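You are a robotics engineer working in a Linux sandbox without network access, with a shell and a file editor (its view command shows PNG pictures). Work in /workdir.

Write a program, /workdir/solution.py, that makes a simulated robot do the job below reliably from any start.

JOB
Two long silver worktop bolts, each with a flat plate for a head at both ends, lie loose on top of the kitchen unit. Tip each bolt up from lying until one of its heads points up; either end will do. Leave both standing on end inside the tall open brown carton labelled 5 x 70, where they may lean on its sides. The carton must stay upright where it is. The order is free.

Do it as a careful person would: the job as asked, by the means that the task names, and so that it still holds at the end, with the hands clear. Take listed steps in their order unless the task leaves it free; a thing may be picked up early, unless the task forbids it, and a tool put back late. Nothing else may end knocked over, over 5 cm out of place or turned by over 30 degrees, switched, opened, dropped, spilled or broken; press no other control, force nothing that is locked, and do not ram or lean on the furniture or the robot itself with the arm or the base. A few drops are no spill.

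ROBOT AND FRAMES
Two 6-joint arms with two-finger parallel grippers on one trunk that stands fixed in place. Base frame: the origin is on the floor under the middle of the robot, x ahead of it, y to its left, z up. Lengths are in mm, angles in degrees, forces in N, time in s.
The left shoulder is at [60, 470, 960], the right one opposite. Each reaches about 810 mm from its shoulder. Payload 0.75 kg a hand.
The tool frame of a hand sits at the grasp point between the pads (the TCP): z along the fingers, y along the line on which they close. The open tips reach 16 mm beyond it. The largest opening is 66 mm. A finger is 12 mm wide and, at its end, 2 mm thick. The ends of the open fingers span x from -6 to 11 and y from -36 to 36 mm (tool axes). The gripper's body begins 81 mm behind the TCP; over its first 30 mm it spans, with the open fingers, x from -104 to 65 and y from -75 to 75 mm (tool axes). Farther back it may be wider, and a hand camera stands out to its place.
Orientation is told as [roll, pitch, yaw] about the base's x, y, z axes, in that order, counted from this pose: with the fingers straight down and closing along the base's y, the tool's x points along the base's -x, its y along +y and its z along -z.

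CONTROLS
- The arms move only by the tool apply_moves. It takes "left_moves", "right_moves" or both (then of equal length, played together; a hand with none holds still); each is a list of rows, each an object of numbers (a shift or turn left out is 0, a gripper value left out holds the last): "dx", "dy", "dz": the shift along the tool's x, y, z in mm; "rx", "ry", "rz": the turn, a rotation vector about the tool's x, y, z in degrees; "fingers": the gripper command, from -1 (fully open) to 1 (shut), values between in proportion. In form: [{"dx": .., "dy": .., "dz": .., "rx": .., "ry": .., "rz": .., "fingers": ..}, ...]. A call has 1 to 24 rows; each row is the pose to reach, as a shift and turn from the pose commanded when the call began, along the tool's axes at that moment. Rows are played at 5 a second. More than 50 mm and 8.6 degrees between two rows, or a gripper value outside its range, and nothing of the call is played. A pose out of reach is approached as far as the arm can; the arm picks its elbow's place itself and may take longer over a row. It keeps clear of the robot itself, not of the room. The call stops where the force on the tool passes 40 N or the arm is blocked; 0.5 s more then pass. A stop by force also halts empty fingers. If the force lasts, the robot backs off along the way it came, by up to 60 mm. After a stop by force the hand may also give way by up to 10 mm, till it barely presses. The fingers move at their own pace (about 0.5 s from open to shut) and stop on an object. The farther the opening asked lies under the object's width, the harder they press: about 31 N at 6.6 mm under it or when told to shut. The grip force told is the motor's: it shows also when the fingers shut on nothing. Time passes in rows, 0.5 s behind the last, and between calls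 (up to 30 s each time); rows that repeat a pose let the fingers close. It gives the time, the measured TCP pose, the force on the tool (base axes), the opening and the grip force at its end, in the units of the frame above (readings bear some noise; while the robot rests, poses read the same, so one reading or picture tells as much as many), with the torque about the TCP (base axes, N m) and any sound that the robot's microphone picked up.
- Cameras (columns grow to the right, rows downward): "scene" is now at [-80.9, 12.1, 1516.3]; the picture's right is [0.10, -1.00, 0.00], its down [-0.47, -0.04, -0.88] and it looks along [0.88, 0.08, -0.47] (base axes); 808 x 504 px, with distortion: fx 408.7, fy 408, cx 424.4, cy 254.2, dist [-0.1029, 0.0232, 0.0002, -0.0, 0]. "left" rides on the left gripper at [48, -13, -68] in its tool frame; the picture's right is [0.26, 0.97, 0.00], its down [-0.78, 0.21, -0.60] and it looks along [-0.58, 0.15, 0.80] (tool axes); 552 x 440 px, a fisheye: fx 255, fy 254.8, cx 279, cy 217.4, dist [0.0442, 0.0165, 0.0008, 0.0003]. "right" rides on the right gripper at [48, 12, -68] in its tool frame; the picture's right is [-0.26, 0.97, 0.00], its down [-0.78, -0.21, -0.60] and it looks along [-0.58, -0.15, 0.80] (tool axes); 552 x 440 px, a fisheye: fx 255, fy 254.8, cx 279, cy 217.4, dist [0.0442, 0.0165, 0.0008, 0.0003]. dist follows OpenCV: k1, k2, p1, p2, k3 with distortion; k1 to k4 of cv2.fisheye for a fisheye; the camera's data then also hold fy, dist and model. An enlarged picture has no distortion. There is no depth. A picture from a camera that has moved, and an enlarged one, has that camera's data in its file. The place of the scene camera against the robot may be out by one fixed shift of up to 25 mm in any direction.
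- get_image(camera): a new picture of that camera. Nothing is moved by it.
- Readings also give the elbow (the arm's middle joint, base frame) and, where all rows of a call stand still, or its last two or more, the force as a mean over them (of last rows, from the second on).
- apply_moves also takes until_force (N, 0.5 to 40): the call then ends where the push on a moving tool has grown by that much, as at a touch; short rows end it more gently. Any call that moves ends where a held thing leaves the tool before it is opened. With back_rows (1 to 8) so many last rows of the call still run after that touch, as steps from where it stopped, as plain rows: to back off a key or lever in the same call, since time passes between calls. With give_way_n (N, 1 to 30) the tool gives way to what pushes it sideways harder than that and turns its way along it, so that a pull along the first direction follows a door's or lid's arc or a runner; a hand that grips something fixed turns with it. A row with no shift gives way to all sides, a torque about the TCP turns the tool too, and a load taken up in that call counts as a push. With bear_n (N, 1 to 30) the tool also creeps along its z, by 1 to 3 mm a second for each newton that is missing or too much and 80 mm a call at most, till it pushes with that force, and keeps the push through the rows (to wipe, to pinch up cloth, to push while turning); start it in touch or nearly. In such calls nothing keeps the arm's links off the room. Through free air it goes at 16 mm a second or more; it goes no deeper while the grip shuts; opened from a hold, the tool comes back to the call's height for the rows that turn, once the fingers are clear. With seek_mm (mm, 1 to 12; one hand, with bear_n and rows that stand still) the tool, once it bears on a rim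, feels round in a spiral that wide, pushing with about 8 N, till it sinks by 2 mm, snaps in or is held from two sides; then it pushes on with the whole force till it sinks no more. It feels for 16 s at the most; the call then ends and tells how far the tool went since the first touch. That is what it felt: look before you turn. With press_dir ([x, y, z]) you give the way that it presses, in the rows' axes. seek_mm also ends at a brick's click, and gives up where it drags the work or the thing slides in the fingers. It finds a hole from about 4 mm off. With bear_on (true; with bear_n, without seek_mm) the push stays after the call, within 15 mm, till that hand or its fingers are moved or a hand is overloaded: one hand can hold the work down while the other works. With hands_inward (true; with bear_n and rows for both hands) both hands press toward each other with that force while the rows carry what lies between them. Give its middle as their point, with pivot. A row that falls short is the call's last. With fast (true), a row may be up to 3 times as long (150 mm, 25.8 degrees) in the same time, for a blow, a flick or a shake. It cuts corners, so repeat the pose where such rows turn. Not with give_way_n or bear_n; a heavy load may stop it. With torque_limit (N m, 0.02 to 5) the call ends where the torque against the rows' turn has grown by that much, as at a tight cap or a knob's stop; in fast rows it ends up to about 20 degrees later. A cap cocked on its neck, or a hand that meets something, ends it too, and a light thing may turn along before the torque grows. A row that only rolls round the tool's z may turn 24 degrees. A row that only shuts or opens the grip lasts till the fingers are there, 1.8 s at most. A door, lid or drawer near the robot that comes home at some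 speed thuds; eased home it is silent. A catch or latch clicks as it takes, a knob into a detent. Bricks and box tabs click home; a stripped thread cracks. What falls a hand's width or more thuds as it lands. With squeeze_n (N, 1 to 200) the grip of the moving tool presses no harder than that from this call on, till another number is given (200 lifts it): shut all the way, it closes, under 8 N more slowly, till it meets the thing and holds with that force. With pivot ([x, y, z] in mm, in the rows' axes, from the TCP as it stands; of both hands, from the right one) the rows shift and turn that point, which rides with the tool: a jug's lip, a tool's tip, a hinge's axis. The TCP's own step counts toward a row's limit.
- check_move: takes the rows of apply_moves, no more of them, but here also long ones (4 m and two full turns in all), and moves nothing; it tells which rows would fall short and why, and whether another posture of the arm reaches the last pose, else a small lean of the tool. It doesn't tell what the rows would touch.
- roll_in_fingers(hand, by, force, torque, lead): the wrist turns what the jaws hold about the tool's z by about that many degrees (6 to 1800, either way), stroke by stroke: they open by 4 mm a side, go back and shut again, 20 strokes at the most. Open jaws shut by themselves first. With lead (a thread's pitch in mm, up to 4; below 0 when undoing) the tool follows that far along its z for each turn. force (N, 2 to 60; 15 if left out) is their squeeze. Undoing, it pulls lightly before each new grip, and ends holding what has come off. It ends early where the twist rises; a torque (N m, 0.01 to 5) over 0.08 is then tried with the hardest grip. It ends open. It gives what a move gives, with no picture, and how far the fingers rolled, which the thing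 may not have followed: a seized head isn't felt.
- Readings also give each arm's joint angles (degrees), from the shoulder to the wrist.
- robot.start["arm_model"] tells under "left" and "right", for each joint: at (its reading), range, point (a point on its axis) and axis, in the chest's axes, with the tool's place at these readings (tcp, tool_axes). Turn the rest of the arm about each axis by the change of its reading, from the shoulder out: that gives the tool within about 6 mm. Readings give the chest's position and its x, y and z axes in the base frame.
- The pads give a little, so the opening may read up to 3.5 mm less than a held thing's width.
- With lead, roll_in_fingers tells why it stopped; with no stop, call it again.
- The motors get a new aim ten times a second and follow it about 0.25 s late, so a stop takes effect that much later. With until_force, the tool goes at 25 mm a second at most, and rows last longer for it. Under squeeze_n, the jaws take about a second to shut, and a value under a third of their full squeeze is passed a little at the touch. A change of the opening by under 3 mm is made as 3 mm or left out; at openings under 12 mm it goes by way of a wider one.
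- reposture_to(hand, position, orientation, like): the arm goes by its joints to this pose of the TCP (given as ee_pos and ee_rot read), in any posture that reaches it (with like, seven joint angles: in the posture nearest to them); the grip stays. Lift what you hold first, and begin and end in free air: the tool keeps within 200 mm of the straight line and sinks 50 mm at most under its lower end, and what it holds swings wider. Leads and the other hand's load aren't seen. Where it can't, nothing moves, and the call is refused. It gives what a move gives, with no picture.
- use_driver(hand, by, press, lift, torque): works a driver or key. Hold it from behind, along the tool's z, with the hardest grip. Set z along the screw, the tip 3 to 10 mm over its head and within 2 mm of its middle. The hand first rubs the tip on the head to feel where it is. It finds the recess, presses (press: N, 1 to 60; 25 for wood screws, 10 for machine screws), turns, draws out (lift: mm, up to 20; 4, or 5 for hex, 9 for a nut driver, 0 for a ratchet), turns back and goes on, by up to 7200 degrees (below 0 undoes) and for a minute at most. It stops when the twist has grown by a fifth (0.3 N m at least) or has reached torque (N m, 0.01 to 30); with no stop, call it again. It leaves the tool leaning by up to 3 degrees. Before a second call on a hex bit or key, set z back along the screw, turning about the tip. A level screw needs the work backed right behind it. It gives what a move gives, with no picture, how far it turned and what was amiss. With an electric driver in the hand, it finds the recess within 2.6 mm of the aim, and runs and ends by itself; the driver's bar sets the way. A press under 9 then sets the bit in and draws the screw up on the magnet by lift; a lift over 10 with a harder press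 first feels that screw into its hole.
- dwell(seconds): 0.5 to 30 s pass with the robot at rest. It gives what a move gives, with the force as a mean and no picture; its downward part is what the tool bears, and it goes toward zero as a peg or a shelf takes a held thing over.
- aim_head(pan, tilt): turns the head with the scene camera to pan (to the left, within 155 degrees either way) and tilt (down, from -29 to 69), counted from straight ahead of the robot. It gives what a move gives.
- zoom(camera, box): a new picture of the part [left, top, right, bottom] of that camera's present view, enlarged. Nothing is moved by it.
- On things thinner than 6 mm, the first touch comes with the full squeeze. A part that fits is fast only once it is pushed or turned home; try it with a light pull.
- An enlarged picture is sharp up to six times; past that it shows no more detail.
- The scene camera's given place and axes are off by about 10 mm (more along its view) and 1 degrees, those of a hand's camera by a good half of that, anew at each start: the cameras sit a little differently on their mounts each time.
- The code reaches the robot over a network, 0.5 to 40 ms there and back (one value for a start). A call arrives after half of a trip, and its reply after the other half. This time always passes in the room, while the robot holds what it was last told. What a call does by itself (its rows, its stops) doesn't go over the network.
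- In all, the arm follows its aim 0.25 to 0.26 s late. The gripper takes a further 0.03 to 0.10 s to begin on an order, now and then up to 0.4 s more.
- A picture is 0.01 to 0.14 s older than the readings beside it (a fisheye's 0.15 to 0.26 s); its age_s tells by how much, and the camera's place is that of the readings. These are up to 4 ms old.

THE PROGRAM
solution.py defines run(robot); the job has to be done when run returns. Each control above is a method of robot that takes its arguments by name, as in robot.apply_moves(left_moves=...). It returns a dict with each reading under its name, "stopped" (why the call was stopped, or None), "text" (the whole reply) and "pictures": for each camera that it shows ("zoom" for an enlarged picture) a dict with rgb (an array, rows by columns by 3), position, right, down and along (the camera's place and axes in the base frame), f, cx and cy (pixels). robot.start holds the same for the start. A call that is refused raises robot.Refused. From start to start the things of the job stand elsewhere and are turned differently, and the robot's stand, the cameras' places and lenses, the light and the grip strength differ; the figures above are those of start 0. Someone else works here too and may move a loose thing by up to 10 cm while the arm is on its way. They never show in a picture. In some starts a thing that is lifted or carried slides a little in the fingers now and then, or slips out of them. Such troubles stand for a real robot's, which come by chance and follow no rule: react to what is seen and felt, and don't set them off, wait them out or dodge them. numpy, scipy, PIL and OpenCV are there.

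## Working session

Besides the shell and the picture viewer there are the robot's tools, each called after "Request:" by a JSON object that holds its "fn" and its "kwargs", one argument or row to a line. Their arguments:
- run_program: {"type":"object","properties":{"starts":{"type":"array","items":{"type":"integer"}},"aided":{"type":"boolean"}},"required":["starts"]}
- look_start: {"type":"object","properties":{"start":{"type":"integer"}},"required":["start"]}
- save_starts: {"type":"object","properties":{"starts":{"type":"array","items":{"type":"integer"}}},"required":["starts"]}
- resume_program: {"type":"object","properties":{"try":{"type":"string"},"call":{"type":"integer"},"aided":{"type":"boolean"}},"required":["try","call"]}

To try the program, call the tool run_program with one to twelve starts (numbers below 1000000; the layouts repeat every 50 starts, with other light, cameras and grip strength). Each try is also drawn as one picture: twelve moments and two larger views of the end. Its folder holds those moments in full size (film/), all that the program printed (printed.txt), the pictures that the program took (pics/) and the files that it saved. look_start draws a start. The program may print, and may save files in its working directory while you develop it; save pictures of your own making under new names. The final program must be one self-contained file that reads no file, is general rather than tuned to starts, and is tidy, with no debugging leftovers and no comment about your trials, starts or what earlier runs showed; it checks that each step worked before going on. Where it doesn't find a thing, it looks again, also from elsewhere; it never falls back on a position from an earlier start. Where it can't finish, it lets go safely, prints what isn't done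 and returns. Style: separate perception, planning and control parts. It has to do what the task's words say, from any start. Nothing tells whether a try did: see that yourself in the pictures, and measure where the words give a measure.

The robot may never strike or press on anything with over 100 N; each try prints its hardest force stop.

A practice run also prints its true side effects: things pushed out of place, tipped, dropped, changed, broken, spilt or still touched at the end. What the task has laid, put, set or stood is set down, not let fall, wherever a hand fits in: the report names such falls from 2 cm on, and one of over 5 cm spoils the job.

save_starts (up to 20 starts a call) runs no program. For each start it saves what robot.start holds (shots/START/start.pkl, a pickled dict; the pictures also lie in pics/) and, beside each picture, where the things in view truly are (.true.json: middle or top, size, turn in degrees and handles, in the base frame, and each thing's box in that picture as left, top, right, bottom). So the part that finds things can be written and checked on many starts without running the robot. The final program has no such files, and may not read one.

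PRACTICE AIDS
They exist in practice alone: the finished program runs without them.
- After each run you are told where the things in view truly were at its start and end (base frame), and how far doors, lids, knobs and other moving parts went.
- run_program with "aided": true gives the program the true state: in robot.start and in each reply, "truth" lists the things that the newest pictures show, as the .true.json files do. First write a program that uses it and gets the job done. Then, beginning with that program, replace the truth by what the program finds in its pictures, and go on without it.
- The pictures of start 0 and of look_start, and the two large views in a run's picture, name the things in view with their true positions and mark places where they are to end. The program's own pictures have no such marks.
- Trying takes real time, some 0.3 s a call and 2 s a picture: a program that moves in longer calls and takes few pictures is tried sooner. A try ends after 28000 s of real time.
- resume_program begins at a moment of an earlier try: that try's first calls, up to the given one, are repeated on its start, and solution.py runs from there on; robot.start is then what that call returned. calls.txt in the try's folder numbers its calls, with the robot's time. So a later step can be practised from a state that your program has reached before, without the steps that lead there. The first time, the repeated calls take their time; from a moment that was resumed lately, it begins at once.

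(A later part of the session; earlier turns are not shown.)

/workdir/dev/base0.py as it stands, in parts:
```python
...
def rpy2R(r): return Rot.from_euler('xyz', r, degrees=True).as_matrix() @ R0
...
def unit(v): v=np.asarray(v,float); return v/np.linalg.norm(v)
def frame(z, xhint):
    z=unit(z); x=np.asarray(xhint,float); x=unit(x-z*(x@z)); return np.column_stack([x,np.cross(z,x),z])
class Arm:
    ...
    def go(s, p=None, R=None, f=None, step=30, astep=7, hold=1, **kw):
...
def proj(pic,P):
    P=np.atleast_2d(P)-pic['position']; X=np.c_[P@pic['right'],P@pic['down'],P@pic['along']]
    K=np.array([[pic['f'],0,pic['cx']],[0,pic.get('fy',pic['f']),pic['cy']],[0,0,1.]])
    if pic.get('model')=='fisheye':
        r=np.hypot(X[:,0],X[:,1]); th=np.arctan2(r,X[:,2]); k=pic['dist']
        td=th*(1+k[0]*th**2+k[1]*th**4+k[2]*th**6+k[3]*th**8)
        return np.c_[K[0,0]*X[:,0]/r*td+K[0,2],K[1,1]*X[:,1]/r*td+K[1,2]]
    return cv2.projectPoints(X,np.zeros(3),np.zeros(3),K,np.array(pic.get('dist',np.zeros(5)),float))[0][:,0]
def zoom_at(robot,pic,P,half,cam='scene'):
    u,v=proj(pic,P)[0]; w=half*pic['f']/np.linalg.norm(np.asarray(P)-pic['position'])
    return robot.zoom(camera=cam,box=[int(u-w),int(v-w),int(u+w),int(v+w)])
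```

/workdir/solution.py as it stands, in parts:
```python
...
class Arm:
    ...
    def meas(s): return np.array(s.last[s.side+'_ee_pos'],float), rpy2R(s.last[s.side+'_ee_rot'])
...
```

```bash
cd /workdir/runs/004_start4; ls . pics film; head -c 3000 printed.txt | cut -c1-600; cat calls.txt | cut -c1-150 | head -12
```

```text
.:
calls.txt
film
film.png
pics
printed.txt
solution.py

film:
00_0s.png
01_0s.png
02_1s.png
03_1s.png
04_5s.png
05_5s.png
06_12s.png
07_12s.png
08_18s.png
09_18s.png
10_22s.png
11_22s.png

pics:
000_left.json
000_left.png
000_right.json
000_right.png
000_scene.json
000_scene.png
002_scene.json
002_scene.png
003_zoom.json
003_zoom.png
004_zoom.json
004_zoom.png
005_zoom.json
005_zoom.png
008_scene.json
008_scene.png
010_zoom.json
010_zoom.png
011_right.json
011_right.png
013_zoom.json
013_zoom.png
014_right.json
014_right.png
017_zoom.json
017_zoom.png
018_right.json
018_right.png
020_zoom.json
020_zoom.png
021_right.json
021_right.png
025_zoom.json
025_zoom.png
026_right.json
026_right.png
028_zoom.json
028_zoom.png
029_right.json
029_right.png
[{'name': 'worktop bolt', 'centre': [404.0, -184.0, 953.0], 'size': [150.0, 30.0, 16.0], 'yaw': 104.0, 'tilt': 2, 'foot_top_z': [945.0, 962.0]}, {'name': 'open box of five by seventy screws', 'centre': [434.0, -32.0, 1047.0], 'size': [80.0, 68.0, 205.0], 'yaw': -69.0, 'tilt': 0, 'foot_top_z': [945.0, 1150.0]}, {'name': 'worktop bolt', 'centre': [386.0, 159.0, 954.0], 'size': [150.0, 30.0, 16.0], 'yaw': 90.0, 'tilt': 2, 'foot_top_z': [945.0, 962.0]}, {'name': 'brass screw', 'centre': [420.0, -331.0, 949.0], 'size': [35.0, 8.0, 8.0], 'yaw': -90.0, 'tilt': 0, 'foot_top_z': [945.0, 953.0]}, {'name
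dict_keys(['stopped', 'text', 'clock', 'left_ee_pos', 'left_ee_rot', 'left_ft_force', 'left_wrist_torque', 'left_grip_width', 'left_grip_force', 'left_joint angles', 'left_elbow', 'right_ee_pos', 'right_ee_rot', 'right_ft_force', 'right_wrist_torque', 'right_grip_width', 'right_grip_force', 'right_joint angles', 'right_elbow', 'chest position', 'chest axes', 'head pan, tilt', 'truth', 'pictures']) clock: 1.2
left_ee_pos: [300.4, 469.6, 1158.1]
left_ee_rot: [-0.1, 0.4, 0.1]
left_ft_force: [0.3, -0.5, -1.9]
left_wrist_torque: [0.01, -0.27, 0.0]
left_grip_width: 66.0
left_grip_force: 0.1
left_joint angles: [0.0, -19.3, 0.0, 90.8, 0.1, 108.9, 0.1]
left_elbow: [16.9, 470.0, 1262.9]
right_ee_pos: [300.0, -470.2, 1158.4]
right_ee_rot: [-0.1, 0.3, 0.2]
right_ft_force: [-1.2, 0.3, -2.0]
right_wrist_torque: [0.06, -0.34, 0.03]
right_grip_width: 66.0
right_grip_force: 0.0
right_joint angles: [0.1, -19.3, 0.0, 90.7, -0.1, 108.9, -0.2]
right_elbow: [17.0, -470.0, 1262.9]
chest position: [0.1, 0.0, 960.0]
chest axes: [[1.0, 0.0, 0.0], [0.0, 1.0, 0.0], [0.0, 0.0, 1.0]]
head pan, tilt: [0.0, 42.0] dict_keys([])
dict_keys(['stopped', 'text', 'taken', 'truth', 'pictures']) taken
4.24 times; it has an f, cx and cy of its own {'position': array([-9.3600e+01,  1.0000e-01,  1.4867e+03]), 'right': array([ 8.e-04, -1.e+00,  0.e+00]), 'down': array([-6.686e-01, -5.000e-04, -7.436e-01]), 'along': array([ 7.436e-01,  6.000e-04, -6.686e-01]), 'f': 1867.7, 'cx': -72.4, 'cy': 87.3, 'age_s': 0.033, 'rgb': (507, 808, 3)}
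3.00 times; it has an f, cx and cy of its own {'position': array([-9.3600e+01,  1.0000e-01,  1.4866e+03]), 'right': array([ 8.e-04, -1.e+00,  0.e+00]), 'down': array([-6.686e-01, -5.000e-04, -7.436e-01]), 'along': array([ 7.436e-01,  6.000e-04, -6.686e-01]), 'f': 1320.7, 'cx': 342.7, 'cy': 304.3, 'age_s': 0.04, 'rgb': (507, 808, 3)}
4.14 times; it has an f, cx and cy of its own {'position': array([-9.3600e+01,  1.0000e-01,  1.4866e+03]), 'right': array([ 8.e-04, -1.e+00,  0.e+00]), 'down': array([-6.686e-01, -5.000e-04, -7.436e-01]), 'along': array([ 7.436e-01,  6.000e-04, -6.686e-01]), 'f': 1823.2, 'cx': 815.3, 'cy': 59.5, 'age_s': 0.036, 'rgb': (507, 808, 3)}
right cmd [ 330. -150. 1250.] err [
1 1.2 s aim_head
2 1.2 s get_image
3 1.2 s zoom
4 1.3 s zoom
5 1.3 s zoom
6 3.6 s apply_moves
7 4.9 s aim_head
8 4.9 s get_image
9 5.6 s apply_moves
10 5.7 s zoom
11 5.7 s get_image
12 7.6 s apply_moves
```

```bash
cd /workdir; cat > dev/mont.py <<'EOF'
import sys,cv2,numpy as np
# usage: mont.py out cols width files...
out,cols,w=sys.argv[1],int(sys.argv[2]),int(sys.argv[3]); ims=[]
for f in sys.argv[4:]:
    im=cv2.imread(f); im=cv2.resize(im,(w,int(im.shape[0]*w/im.shape[1])),interpolation=cv2.INTER_AREA if w<im.shape[1] else cv2.INTER_CUBIC)
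    cv2.putText(im,'/'.join(f.split('/')[-3::2])[-34:-4],(4,14),0,0.45,(0,255,255),1); ims.append(im)
h=max(i.shape[0] for i in ims); ims=[np.pad(i,((0,h-i.shape[0]),(0,0),(0,0))) for i in ims]
while len(ims)%cols: ims.append(np.zeros_like(ims[0]))
cv2.imwrite(out,np.vstack([np.hstack(ims[k:k+cols]) for k in range(0,len(ims),cols)]))
EOF
P=runs/004_start4/pics; python3 dev/mont.py dbg/m.png 2 808 $P/003_zoom.png $P/004_zoom.png $P/005_zoom.png $P/008_scene.png
```

```text
(no output)
```

View /workdir/dbg/m.png

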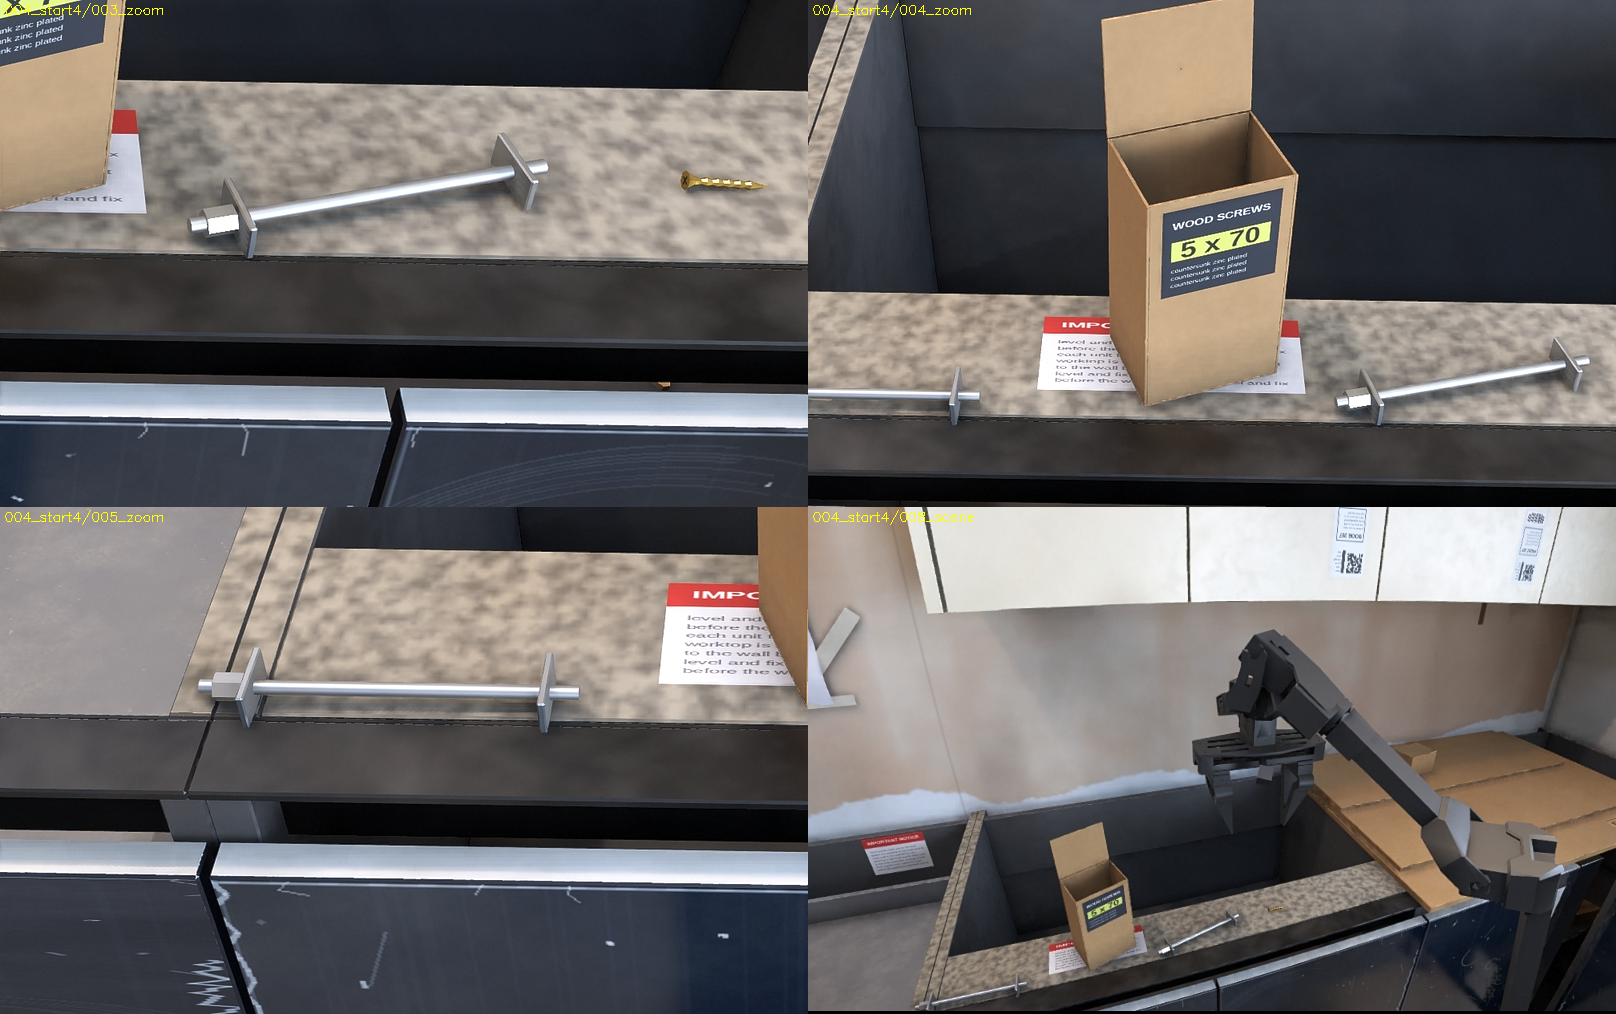

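```bash
cd /workdir; P=runs/004_start4/pics; python3 dev/mont.py dbg/m.png 3 640 $P/010_zoom.png $P/013_zoom.png $P/017_zoom.png $P/025_zoom.png $P/011_right.png $P/014_right.png
```

```text
(no output)
```

View /workdir/dbg/m.png

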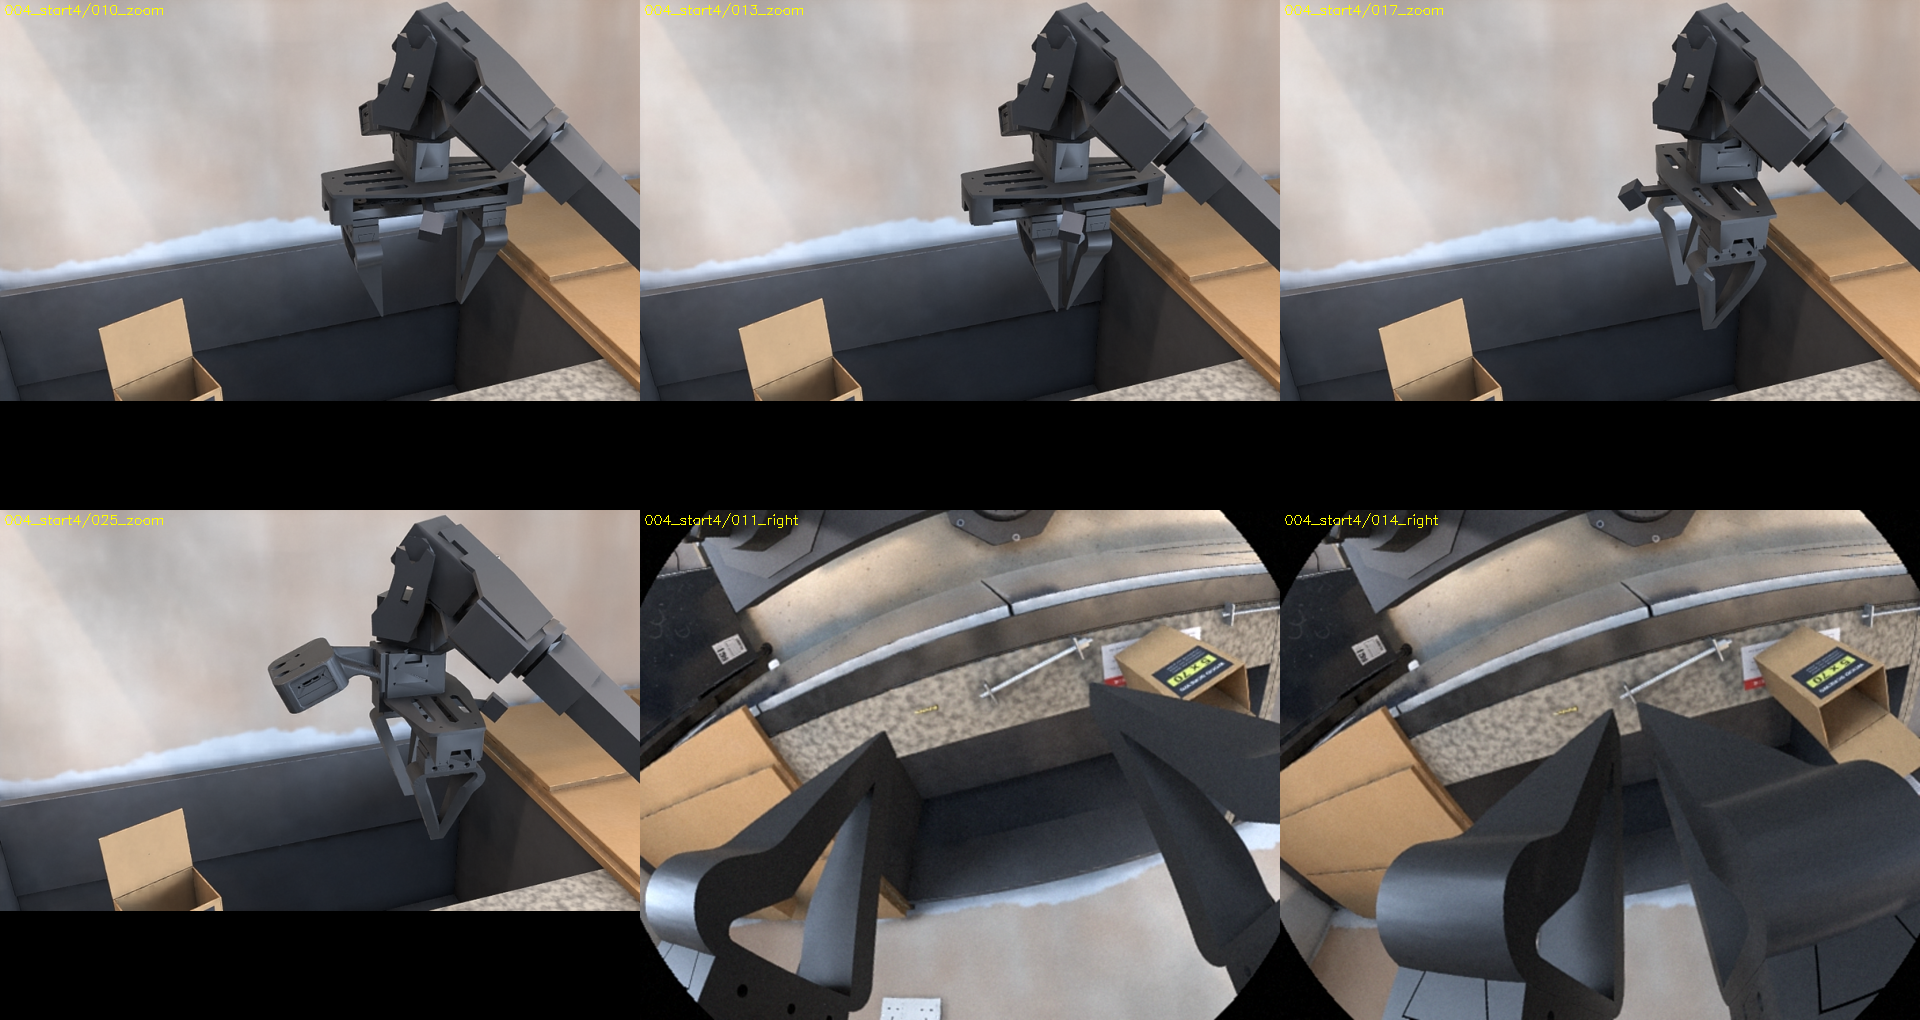

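```bash
cd /workdir; cat > dev/kin0.py <<'EOF'
class Kin:
    """Closed-form kinematics. Joints: waist, shoulder, elbow, forearm roll, wrist pitch, wrist roll (degrees, right-arm signs)."""
    def __init__(s, start, side):
        m=start['arm_model'][side]; P=np.array(m['point'])+np.array(start['chest position'])
        s.sign=np.array([1,1,1,1,1,1.]) if m['axis'][0][2]>0 else np.array([-1,1,1,-1,1,-1.])
        s.S=P[1]; s.l1=np.linalg.norm(P[3]-P[1]); s.l2=np.linalg.norm(P[5]-P[3]); s.l3=np.linalg.norm(np.array(m['tcp'])-m['point'][5])
        u=P[3]-P[1]; s.off=np.degrees(np.arctan2(u[0],u[2]))-m['at'][1]
        rg=np.delete(np.array(m['range']),2,0); s.lo,s.hi=rg[:,0],rg[:,1]
    def q(s, reading): return np.delete(np.array(reading,float),2)*s.sign
    def ik(s,p,R,flip=1):
        W=p-s.l3*R[:,2]-s.S; q1=np.arctan2(W[1],W[0]); r=np.hypot(W[0],W[1]); d=np.linalg.norm(W)
        if d>s.l1+s.l2-1: return None
        a=np.arccos((s.l1**2+d*d-s.l2**2)/(2*s.l1*d)); b=np.arccos((s.l2**2+d*d-s.l1**2)/(2*s.l2*d)); e=np.arctan2(r,W[2])
        up,fo=e-a,e+b
        M=Rot.from_euler('ZY',[q1,fo]).as_matrix().T@R
        q5=np.arccos(np.clip(M[2,2],-1,1))*flip
        q4=np.arctan2(M[1,2]*flip,M[0,2]*flip); q6=np.arctan2(M[2,1]*flip,-M[2,0]*flip)
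        q2=np.degrees(up)-s.off
        return np.array([np.degrees(q1),q2,np.degrees(fo)-q2,np.degrees(q4),np.degrees(q5),np.degrees(q6)])
EOF
cat dev/base0.py dev/kin0.py > dev/lib0.py; cd dev; python3 -c "
from lib0 import *
st=pickle.load(open('../shots/4/start.pkl','rb'))
K=Kin(st,'right'); print(K.S,K.l1,K.l2,K.l3,K.off)
print(K.ik(np.array([319.6, -238.8, 1222.2]),rpy2R([-0.3, 0.0, 0.3])))
cam=np.array([-85,0,1500.]); P=np.array([260,-20,1230.]); v=unit(P-cam); z=unit(np.cross([0,0,1],v)); up=np.cross(v,z)
for x in (-v,up,v,-up): print(K.ik(P,frame(z,x)).round(0))
"
cat > exp2.py <<'EOF'
def run(robot):
    A=Arm(robot,'right')
    robot.aim_head(pan=-8,tilt=36); pic=robot.get_image(camera='scene')['pictures']['scene']
    P=np.array([260,-20,1230.]); v=unit(P-pic['position']); z=unit(np.cross([0,0,1],v)); up=np.cross(v,z)
    A.go([280,-300,1230],frame([0,1,-1],[-1,0,0]))
    for x in (-v,-up,v):
        R=frame(z,x)
        for f in (-1,0.4,1):
            A.go(P,R,f=f,hold=4)
            zoom_at(robot,pic,P-z*60,95)
            if f==0.4: zoom_at(robot,pic,P-z*10,45)
            robot.get_image(camera='right')
EOF
cd ..; cat dev/lib0.py dev/exp2.py > solution.py
```

```text
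[  60.1 -470.   960. ] 305.8379472858134 300.00628326753423 199.80382879214304 11.217586714237477
[ 41.82836549   8.69754854  45.74653588  -0.27674718 125.75449689
  41.3670474 ]
[ 53.  -8. 105. 100.  34.  26.]
[ 53.  -8. 105. 100.  34. 116.]
[  53.   -8.  105.  100.   34. -154.]
[ 53.  -8. 105. 100.  34. -64.]
```

Request:
{"fn": "run_program", "kwargs": {
  "starts": [4],
  "aided": true
}}

```text
start 4: the program ran to its end; ended at 26 s after 33 calls; force stops 0; side effects: none; picture: runs/005_start4/film.png
truly, at the start (base frame, mm): worktop bolt middle [404.0, -184.0, 953.0], turned 104.0 degrees; open box of five by seventy screws middle [434.0, -32.0, 1047.0], turned -69.0 degrees; worktop bolt middle [386.0, 159.0, 954.0], turned 90.0 degrees; brass screw middle [420.0, -331.0, 949.0], turned -90.0 degrees; hob unit top drawer middle [517.0, 642.0, 817.0], slid to 0.0 (shut 0.0, open 400.0)
truly, at the end (base frame, mm): worktop bolt middle [404.0, -184.0, 953.0], turned 104.0 degrees; open box of five by seventy screws middle [434.0, -32.0, 1047.0], turned -69.0 degrees; worktop bolt middle [386.0, 159.0, 954.0], turned 90.0 degrees; hob unit top drawer middle [517.0, 642.0, 817.0], slid to 0.0 (shut 0.0, open 400.0); brass screw middle [420.0, -331.0, 949.0], turned -90.0 degrees
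truly, parts that move: hob unit top drawer slides from 0 (shut) to 400 (open) mm: 0 at the start, 0 to 0 on the way, 0 at the end
right cmd [ 280. -300. 1230.] err [ 4.8 -1.1 -5.3] [-0.9  0.9 -0.1] F [11.8, -1.4, 9.5] w 66.0 q [7.5, -21.0, 0.0, 90.1, 44.6, 100.4, 20.6] t 3.3
right cmd [ 260.  -20. 1230.] err [ 0.1  0.8 -3.6] [-1.  -0.1 -0.1] F [-5.3, -10.0, -3.2] w 66.0 q [51.8, -7.1, 0.0, 103.8, 97.1, 38.0, 27.8] t 6.6
right cmd [ 260.  -20. 1230.] err [ 0.1  1.5 -2.7] [-0.7 -0.4 -0.1] F [-3.9, -9.2, -1.7] w 19.6 q [51.8, -7.1, 0.0, 103.8, 97.5, 38.0, 27.2] t 8.4
right cmd [ 260.  -20. 1230.] err [ 0.1  1.7 -3.1] [-0.9 -0.2 -0.1] F [-5.5, -7.9, -4.1] w 0.0 q [51.8, -7.0, 0.0, 103.7, 97.2, 38.0, 27.6] t 10.2
right cmd [ 260.  -20. 1230.] err [-0.6  1.8 -3.5] [-0.7  0.1  0.1] F [2.4, 0.9, 2.9] w 65.5 q [51.9, -7.0, 0.0, 103.9, 97.5, 38.0, -62.4] t 14.2
right cmd [ 260.  -20. 1230.] err [-0.5  1.9 -3.2] [-0.5 -0.2  0.1] F [3.0, 1.0, 4.0] w 20.2 q [51.9, -7.0, 0.0, 103.9, 98.0, 38.0, -63.1] t 16.2
right cmd [ 260.  -20. 1230.] err [-0.6  2.  -4.8] [-1.  -0.4  0. ] F [0.6, -0.9, -0.7] w 0.0 q [51.9, -7.0, 0.0, 103.9, 97.4, 37.9, -62.8] t 18.2
right cmd [ 260.  -20. 1230.] err [-0.4  1.7 -3.9] [-0.6  0.1 -0. ] F [-0.3, -0.8, 0.4] w 66.0 q [51.9, -7.0, 0.0, 104.0, 97.9, 37.9, -152.8] t 22.2
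right cmd [ 260.  -20. 1230.] err [-0.4  1.7 -4. ] [-0.6 -0.3 -0. ] F [-0.8, -0.9, 1.7] w 19.6 q [51.9, -7.0, 0.0, 104.0, 98.0, 37.9, -153.2] t 24.0
right cmd [ 260.  -20. 1230.] err [-0.7  1.8 -5.4] [-1.  -0.3  0.1] F [-1.7, -2.7, 0.2] w 0.0 q [51.9, -7.0, 0.0, 104.0, 97.3, 37.9, -152.8] t 25.9
```

```bash
cd /workdir; ls runs/005_start4/pics/*.png | xargs -n1 basename | tr '\n' ' '; python3 - <<'EOF'
import sys; sys.path.insert(0,'dev')
from lib0 import *
import json,glob
fs=sorted(glob.glob('runs/005_start4/pics/*zoom.png'))
def load(f):
    d={k:(np.array(v) if isinstance(v,list) else v) for k,v in json.load(open(f[:-3]+'json')).items()}; d['bgr']=cv2.imread(f); return d
pic=load(fs[0]); P=np.array([260,-20,1230.]); v=unit(P-pic['position']); z=unit(np.cross([0,0,1],v)); up=np.cross(v,z)
out=[]
for i,x in [(1,-v),(5,-up),(2,-v),(6,-up)]:
    p=load(fs[i]); R=frame(z,x); im=p['bgr'].copy(); C=P+[0,1.7,-3.3]
    im=(255*(im/255.)**0.7).astype(np.uint8)
    lat=R[:,1] if i<4 else R[:,0]
    for a in range(-120,121,10):
        for b in range(-160,41,10):
            u=proj(p,C+lat*a+z*b)[0]; cv2.circle(im,(int(round(u[0])),int(round(u[1]))),2 if a%50==0 and b%50==0 else 1,(0,0,255) if a==0 or b==0 else (0,255,0),-1)
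    print(i, 'lat in image', proj(p,C+lat*10)-proj(p,C))
    out.append(im)
cv2.imwrite('dbg/m.png',np.vstack([np.hstack(out[:2]),np.hstack(out[2:])]))
EOF
```

```text
000_left.png 000_right.png 000_scene.png 002_scene.png 006_zoom.png 007_right.png 009_zoom.png 010_zoom.png 011_right.png 013_zoom.png 014_right.png 017_zoom.png 018_right.png 020_zoom.png 021_zoom.png 022_right.png 024_zoom.png 025_right.png 028_zoom.png 029_right.png 031_zoom.png 032_zoom.png 033_right.png 035_zoom.png 036_right.png 1 lat in image [[ -2.00464649 -26.47784063]]
5 lat in image [[ 2.00707109 26.50986533]]
2 lat in image [[ -4.23879328 -55.98697509]]
6 lat in image [[ 4.24392006 56.0546908 ]]
```

View /workdir/dbg/m.png

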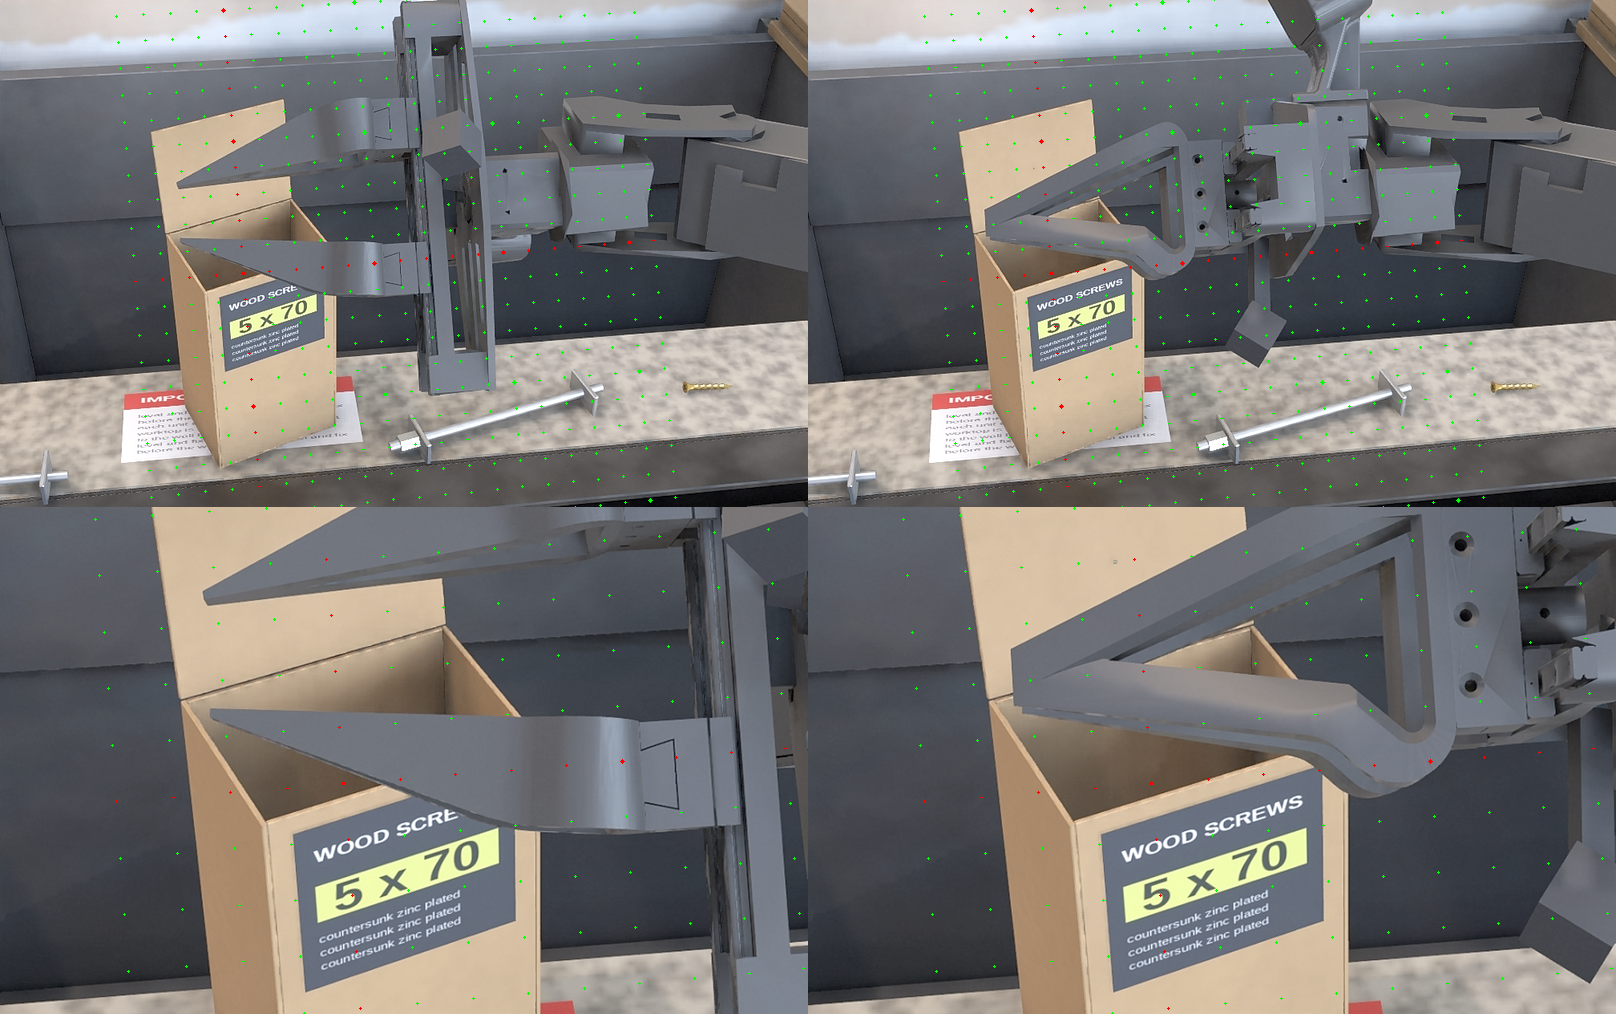

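```bash
cd /workdir
cat > dev/exp3.py <<'EOF'
def settle(A,p,R,n=3,tol=1.0):
    A.go(p+getattr(A,'bias',0),R)
    for k in range(n):
        e=p-A.meas()[0]
        if np.linalg.norm(e)<tol: break
        A.go(A.p+0.8*e,R)
    A.bias=A.p-p
def shots(robot,pic,P,Pb,half=60):
    h=robot.get_image(camera='right')['pictures']['right']
    zoom_at(robot,h,Pb,half,'right')
    zoom_at(robot,pic,P,90)
def run(robot):
    th=robot.start['truth']
    b=min([t for t in th if 'bolt' in t['name']],key=lambda t:t['centre'][1]); c=[t for t in th if 'box' in t['name']][0]
    A=Arm(robot,'right')
    robot.aim_head(pan=-8,tilt=40); pic=robot.get_image(camera='scene')['pictures']['scene']
    y=np.radians(b['yaw']); a=np.array([np.cos(y),np.sin(y),0]); plate=56
    if a[1]>0: a=-a; plate=63
    n=np.array([0,0,1.]); t=np.radians(35); B=np.array(b['centre'])
    R=frame(-np.cos(t)*n-np.sin(t)*a,a)
    G=B+a*(plate+12.3)+n*(18.7-8)
    A.go(G+n*150+a*20,R,f=0.2)
    for h,bk in ((70,20),(25,6)):
        settle(A,G+n*h+a*bk,R); shots(robot,pic,G,B+a*30)
    settle(A,G+n*10,R)
    for k in range(9): A.go(A.p-n*2.5,R,hold=2)
    shots(robot,pic,G,B+a*30)
    A.go(A.p+n*5,R)
    r=A.go(f=1,hold=5); print(r['text'])
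    shots(robot,pic,G,B+a*30)
    A.go(G+n*60,R,step=10); shots(robot,pic,G+n*60-a*40,B+a*30+n*60)
    r=robot.dwell(seconds=10); shots(robot,pic,G+n*60-a*40,B+a*30+n*60); print(r['truth'])
    C=np.array(c['centre'],float); C[2]=1085
    az=unit([-0.45,-0.9,0]); lean=np.radians(20)
    up=np.cos(lean)*n+np.sin(lean)*az; nn=np.cos(lean)*az-np.sin(lean)*n
    R2=frame(-np.cos(t)*nn-np.sin(t)*up,up)
    P2=C+n*25+up*(75+plate+12.3)+nn*10.7
    A.go(P2+az*100,R2); settle(A,P2,R2); shots(robot,pic,C+n*70,C,70)
    print(A.last['truth'])
EOF
cat dev/lib0.py dev/exp3.py > solution.py
```

```text
(no output)
```

Request:
{"fn": "run_program", "kwargs": {
  "starts": [4],
  "aided": true
}}

```text
start 4: the program ran to its end; ended at 50 s after 52 calls; force stops 0; side effects: none; picture: runs/006_start4/film.png
truly, at the start (base frame, mm): worktop bolt middle [404.0, -184.0, 953.0], turned 104.0 degrees; open box of five by seventy screws middle [434.0, -32.0, 1047.0], turned -69.0 degrees; worktop bolt middle [386.0, 159.0, 954.0], turned 90.0 degrees; brass screw middle [420.0, -331.0, 949.0], turned -90.0 degrees; hob unit top drawer middle [517.0, 642.0, 817.0], slid to 0.0 (shut 0.0, open 400.0)
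truly, at the end (base frame, mm): worktop bolt middle [378.0, -168.0, 954.0], turned 105.0 degrees; open box of five by seventy screws middle [434.0, -32.0, 1047.0], turned -69.0 degrees; worktop bolt middle [386.0, 159.0, 954.0], turned 90.0 degrees; brass screw middle [420.0, -331.0, 949.0], turned -90.0 degrees; hob unit top drawer middle [517.0, 642.0, 817.0], slid to 0.0 (shut 0.0, open 400.0)
truly, parts that move: hob unit top drawer slides from 0 (shut) to 400 (open) mm: 0 at the start, 0 to 0 on the way, 0 at the end; east base cupboard right door turns from 0 (shut) to 100 (open) degrees: 0 at the start, 0 to 0 on the way, 0 at the end
]
right cmd [ 422.2 -257.1 1023.7] err [  0.2  -0.3 -15. ] [-0.8  1.9  0.3] F [1.2, 1.0, -8.8] w 0.0 q [14.7, 11.4, 0.0, 92.0, 35.3, 80.4, -96.3] t 29.6
[{'name': 'worktop bolt', 'centre': [378.0, -168.0, 954.0], 'size': [150.0, 30.0, 16.0], 'yaw': 105.0, 'tilt': 0, 'foot_top_z': [945.0, 962.0]}, {'name': 'open box of five by seventy screws', 'centre': [434.0, -32.0, 1047.0], 'size': [80.0, 68.0, 205.0], 'yaw': -69.0, 'tilt': 0, 'foot_top_z': [945.0, 1150.0]}, {'name': 'worktop bolt', 'centre': [386.0, 159.0, 954.0], 'size': [150.0, 30.0, 16.0], 'yaw': 90.0, 'tilt': 2, 'foot_top_z': [945.0, 962.0]}, {'name': 'brass screw', 'centre': [420.0, -331.0, 949.0], 'size': [35.0, 8.0, 8.0], 'yaw': -90.0, 'tilt': 0, 'foot_top_z': [945.0, 953.0]}, {'name': 'hob unit top drawer', 'centre': [517.0, 642.0, 817.0], 'handles': [[339.0, 642.0, 905.0]], 'moves': 'slides', 'axis': [-1.0, 0.0, 0.0], 'now': 0.0, 'shut_open': [0.0, 400.0]}]
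right cmd [ 361.8 -176.4 1247.6] err [ 19.3 -16.7 -69.4] [  2.1  36.4 -24.8] F [6.9, 2.7, 2.4] w 0.0 q [33.3, -18.1, 0.0, 103.7, 24.4, 41.6, -174.8] t 45.1
right cmd [ 404.3  -85.7 1245.3] err [ 36.6 -43.5 -92.5] [  2.8  35.7 -24.5] F [-10.8, -9.3, -6.0] w 0.0 q [36.8, -2.6, 0.0, 93.3, 23.5, 34.5, -173.9] t 46.6
right cmd [ 376.8  -51.9 1321.1] err [ 99.5 -49.1 -88.5] [  3.   35.5 -24.6] F [-14.0, -11.8, -13.0] w 0.0 q [37.0, 8.7, 0.0, 63.8, 16.4, 51.3, -164.4] t 47.9
right cmd [ 321.   -40.7 1333.1] err [125.5 -31.  -62.5] [  3.2  35.1 -24.4] F [-13.9, -13.9, -16.6] w 0.0 q [43.1, 11.1, 0.0, 52.9, 9.1, 58.0, -155.7] t 49.0
right cmd [ 289.   -52.9 1314.6] err [126.8  -7.8 -55.4] [  1.7  35.9 -24.8] F [16.1, 15.0, 15.3] w 0.0 q [47.6, 7.8, 0.0, 58.8, 4.6, 56.6, -151.2] t 50.2
[{'name': 'worktop bolt', 'centre': [378.0, -168.0, 954.0], 'size': [150.0, 30.0, 16.0], 'yaw': 105.0, 'tilt': 0, 'foot_top_z': [945.0, 962.0]}, {'name': 'open box of five by seventy screws', 'centre': [434.0, -32.0, 1047.0], 'size': [80.0, 68.0, 205.0], 'yaw': -69.0, 'tilt': 0, 'foot_top_z': [945.0, 1150.0]}, {'name': 'worktop bolt', 'centre': [386.0, 159.0, 954.0], 'size': [150.0, 30.0, 16.0], 'yaw': 90.0, 'tilt': 2, 'foot_top_z': [945.0, 962.0]}, {'name': 'brass screw', 'centre': [420.0, -331.0, 949.0], 'size': [35.0, 8.0, 8.0], 'yaw': -90.0, 'tilt': 0, 'foot_top_z': [945.0, 953.0]}, {'name': 'hob unit top drawer', 'centre': [517.0, 642.0, 817.0], 'handles': [[339.0, 642.0, 905.0]], 'moves': 'slides', 'axis': [-1.0, 0.0, 0.0], 'now': 0.0, 'shut_open': [0.0, 400.0]}]
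```

```bash
cd /workdir; R=runs/006_start4; grep "^right cmd" $R/printed.txt | head -26 | sed 's/right cmd//; s/ q \[.*\] t/ t/'; ls $R/pics/*.png | xargs -n1 basename | tr '\n' ' '; F=($(ls $R/pics/*.png | tail -n +5)); python3 dev/mont.py dbg/m.png 3 552 ${F[@]:0:9}
```

```text
 [ 427.1 -276.5 1113.7] err [-0.4 -2.3 -0.6] [-0.6  0.1 -0.6] F [-15.6, -4.4, -8.9] w 26.0 t 5.1
 [ 427.1 -276.5 1033.7] err [-0.1 -2.2  4.7] [-0.5 -0.4 -0.1] F [1.4, -0.1, 6.6] w 26.0 t 6.5
 [ 427.1 -274.7 1029.9] err [ 0.6 -3.2  4.1] [-0.5 -0.4 -0.3] F [2.1, -0.7, 5.5] w 26.0 t 7.4
 [ 426.6 -273.5 1029.7] err [ 0.9 -2.7  3.6] [-0.5 -0.4 -0.2] F [-1.2, -1.6, 4.6] w 26.0 t 8.3
 [ 423.2 -260.   984.7] err [ 2.3 -1.3  3.2] [-0.5 -0.4 -0.3] F [2.0, -0.8, 5.6] w 26.0 t 9.5
 [ 421.7 -261.2  985.3] err [ 2.2 -0.4  0.4] [-0.6 -0.1 -0.1] F [3.8, 0.8, 5.5] w 26.0 t 10.4
 [ 421.5 -262.3  987.7] err [ 1.9  0.6 -2.1] [-0.5  0.  -0.1] F [-1.6, 0.3, -0.2] w 26.0 t 11.4
 [ 421.8 -263.2  990.2] err [-0.3  1.4 -4.5] [-0.6  0.5  0.2] F [-5.8, -0.6, -3.4] w 26.0 t 12.3
 [ 420.3 -257.4  975.2] err [ 2.3 -1.7  3.3] [-0.4 -0.4 -0.2] F [1.9, -0.4, 6.9] w 26.0 t 13.3
 [ 420.  -255.7  971.4] err [ 2.5 -1.1  3. ] [-0.4 -0.3 -0.2] F [-1.0, -1.0, 5.0] w 26.0 t 14.3
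 [ 420.  -255.7  968.9] err [ 2.7 -1.   4.3] [-0.4 -0.4 -0.2] F [2.0, -0.4, 6.0] w 26.0 t 15.4
 [ 420.  -255.7  966.4] err [ 2.1 -0.8  3.6] [-0.4 -0.4 -0.2] F [1.1, -0.7, 6.5] w 26.0 t 16.5
 [ 420.  -255.7  963.9] err [ 2. -1.  4.] [-0.4 -0.4 -0.3] F [1.2, -1.3, 6.4] w 26.0 t 17.6
 [ 420.  -255.7  961.4] err [ 2.4 -0.6  4.6] [-0.4 -0.4 -0.2] F [1.1, -0.5, 6.2] w 26.0 t 18.8
 [ 420.  -255.7  958.9] err [ 2.8 -0.4  4.6] [-0.4 -0.4 -0.2] F [3.6, -1.8, 7.4] w 26.0 t 19.9
 [ 420.  -255.7  956.4] err [ 3.2 -0.5  6.9] [-0.2 -0.6 -0.2] F [5.7, -3.6, 13.0] w 25.3 t 21.0
 [ 420.  -255.7  953.9] err [ 3.2 -0.6  9.3] [ 0.2 -0.7 -0.2] F [8.8, -2.9, 17.0] w 25.3 t 22.2
 [ 420.  -255.7  951.4] err [ 3.4 -0.5 11.5] [ 0.3 -0.8 -0.3] F [7.2, -5.9, 19.1] w 24.8 t 23.3
 [ 420.  -255.7  948.9] err [ 3.4 -0.6 14. ] [ 0.5 -1.1 -0.3] F [5.5, -3.7, 20.4] w 24.8 t 24.4
 [ 420.  -255.7  953.9] err [ 3.1 -0.6  9. ] [ 0.4 -0.9 -0.4] F [-2.8, -4.9, 9.7] w 25.3 t 25.4
 [ 420.  -255.7  953.9] err [ 5.  -0.6  9.2] [ 0.3 -1.5 -0.5] F [2.1, -4.0, 9.3] w 0.0 t 27.4
 [ 422.2 -257.1 1023.7] err [  0.2  -0.3 -15. ] [-0.8  1.9  0.3] F [1.2, 1.0, -8.8] w 0.0 t 29.6
 [ 361.8 -176.4 1247.6] err [ 19.3 -16.7 -69.4] [  2.1  36.4 -24.8] F [6.9, 2.7, 2.4] w 0.0 t 45.1
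 [ 404.3  -85.7 1245.3] err [ 36.6 -43.5 -92.5] [  2.8  35.7 -24.5] F [-10.8, -9.3, -6.0] w 0.0 t 46.6
 [ 376.8  -51.9 1321.1] err [ 99.5 -49.1 -88.5] [  3.   35.5 -24.6] F [-14.0, -11.8, -13.0] w 0.0 t 47.9
 [ 321.   -40.7 1333.1] err [125.5 -31.  -62.5] [  3.2  35.1 -24.4] F [-13.9, -13.9, -16.6] w 0.0 t 49.0
000_left.png 000_right.png 000_scene.png 002_scene.png 008_right.png 009_zoom.png 010_zoom.png 016_right.png 017_zoom.png 018_zoom.png 032_right.png 033_zoom.png 034_zoom.png 037_right.png 038_zoom.png 039_zoom.png 042_right.png 043_zoom.png 044_zoom.png 047_right.png 048_zoom.png 049_zoom.png 057_right.png 058_zoom.png 059_zoom.png 
```

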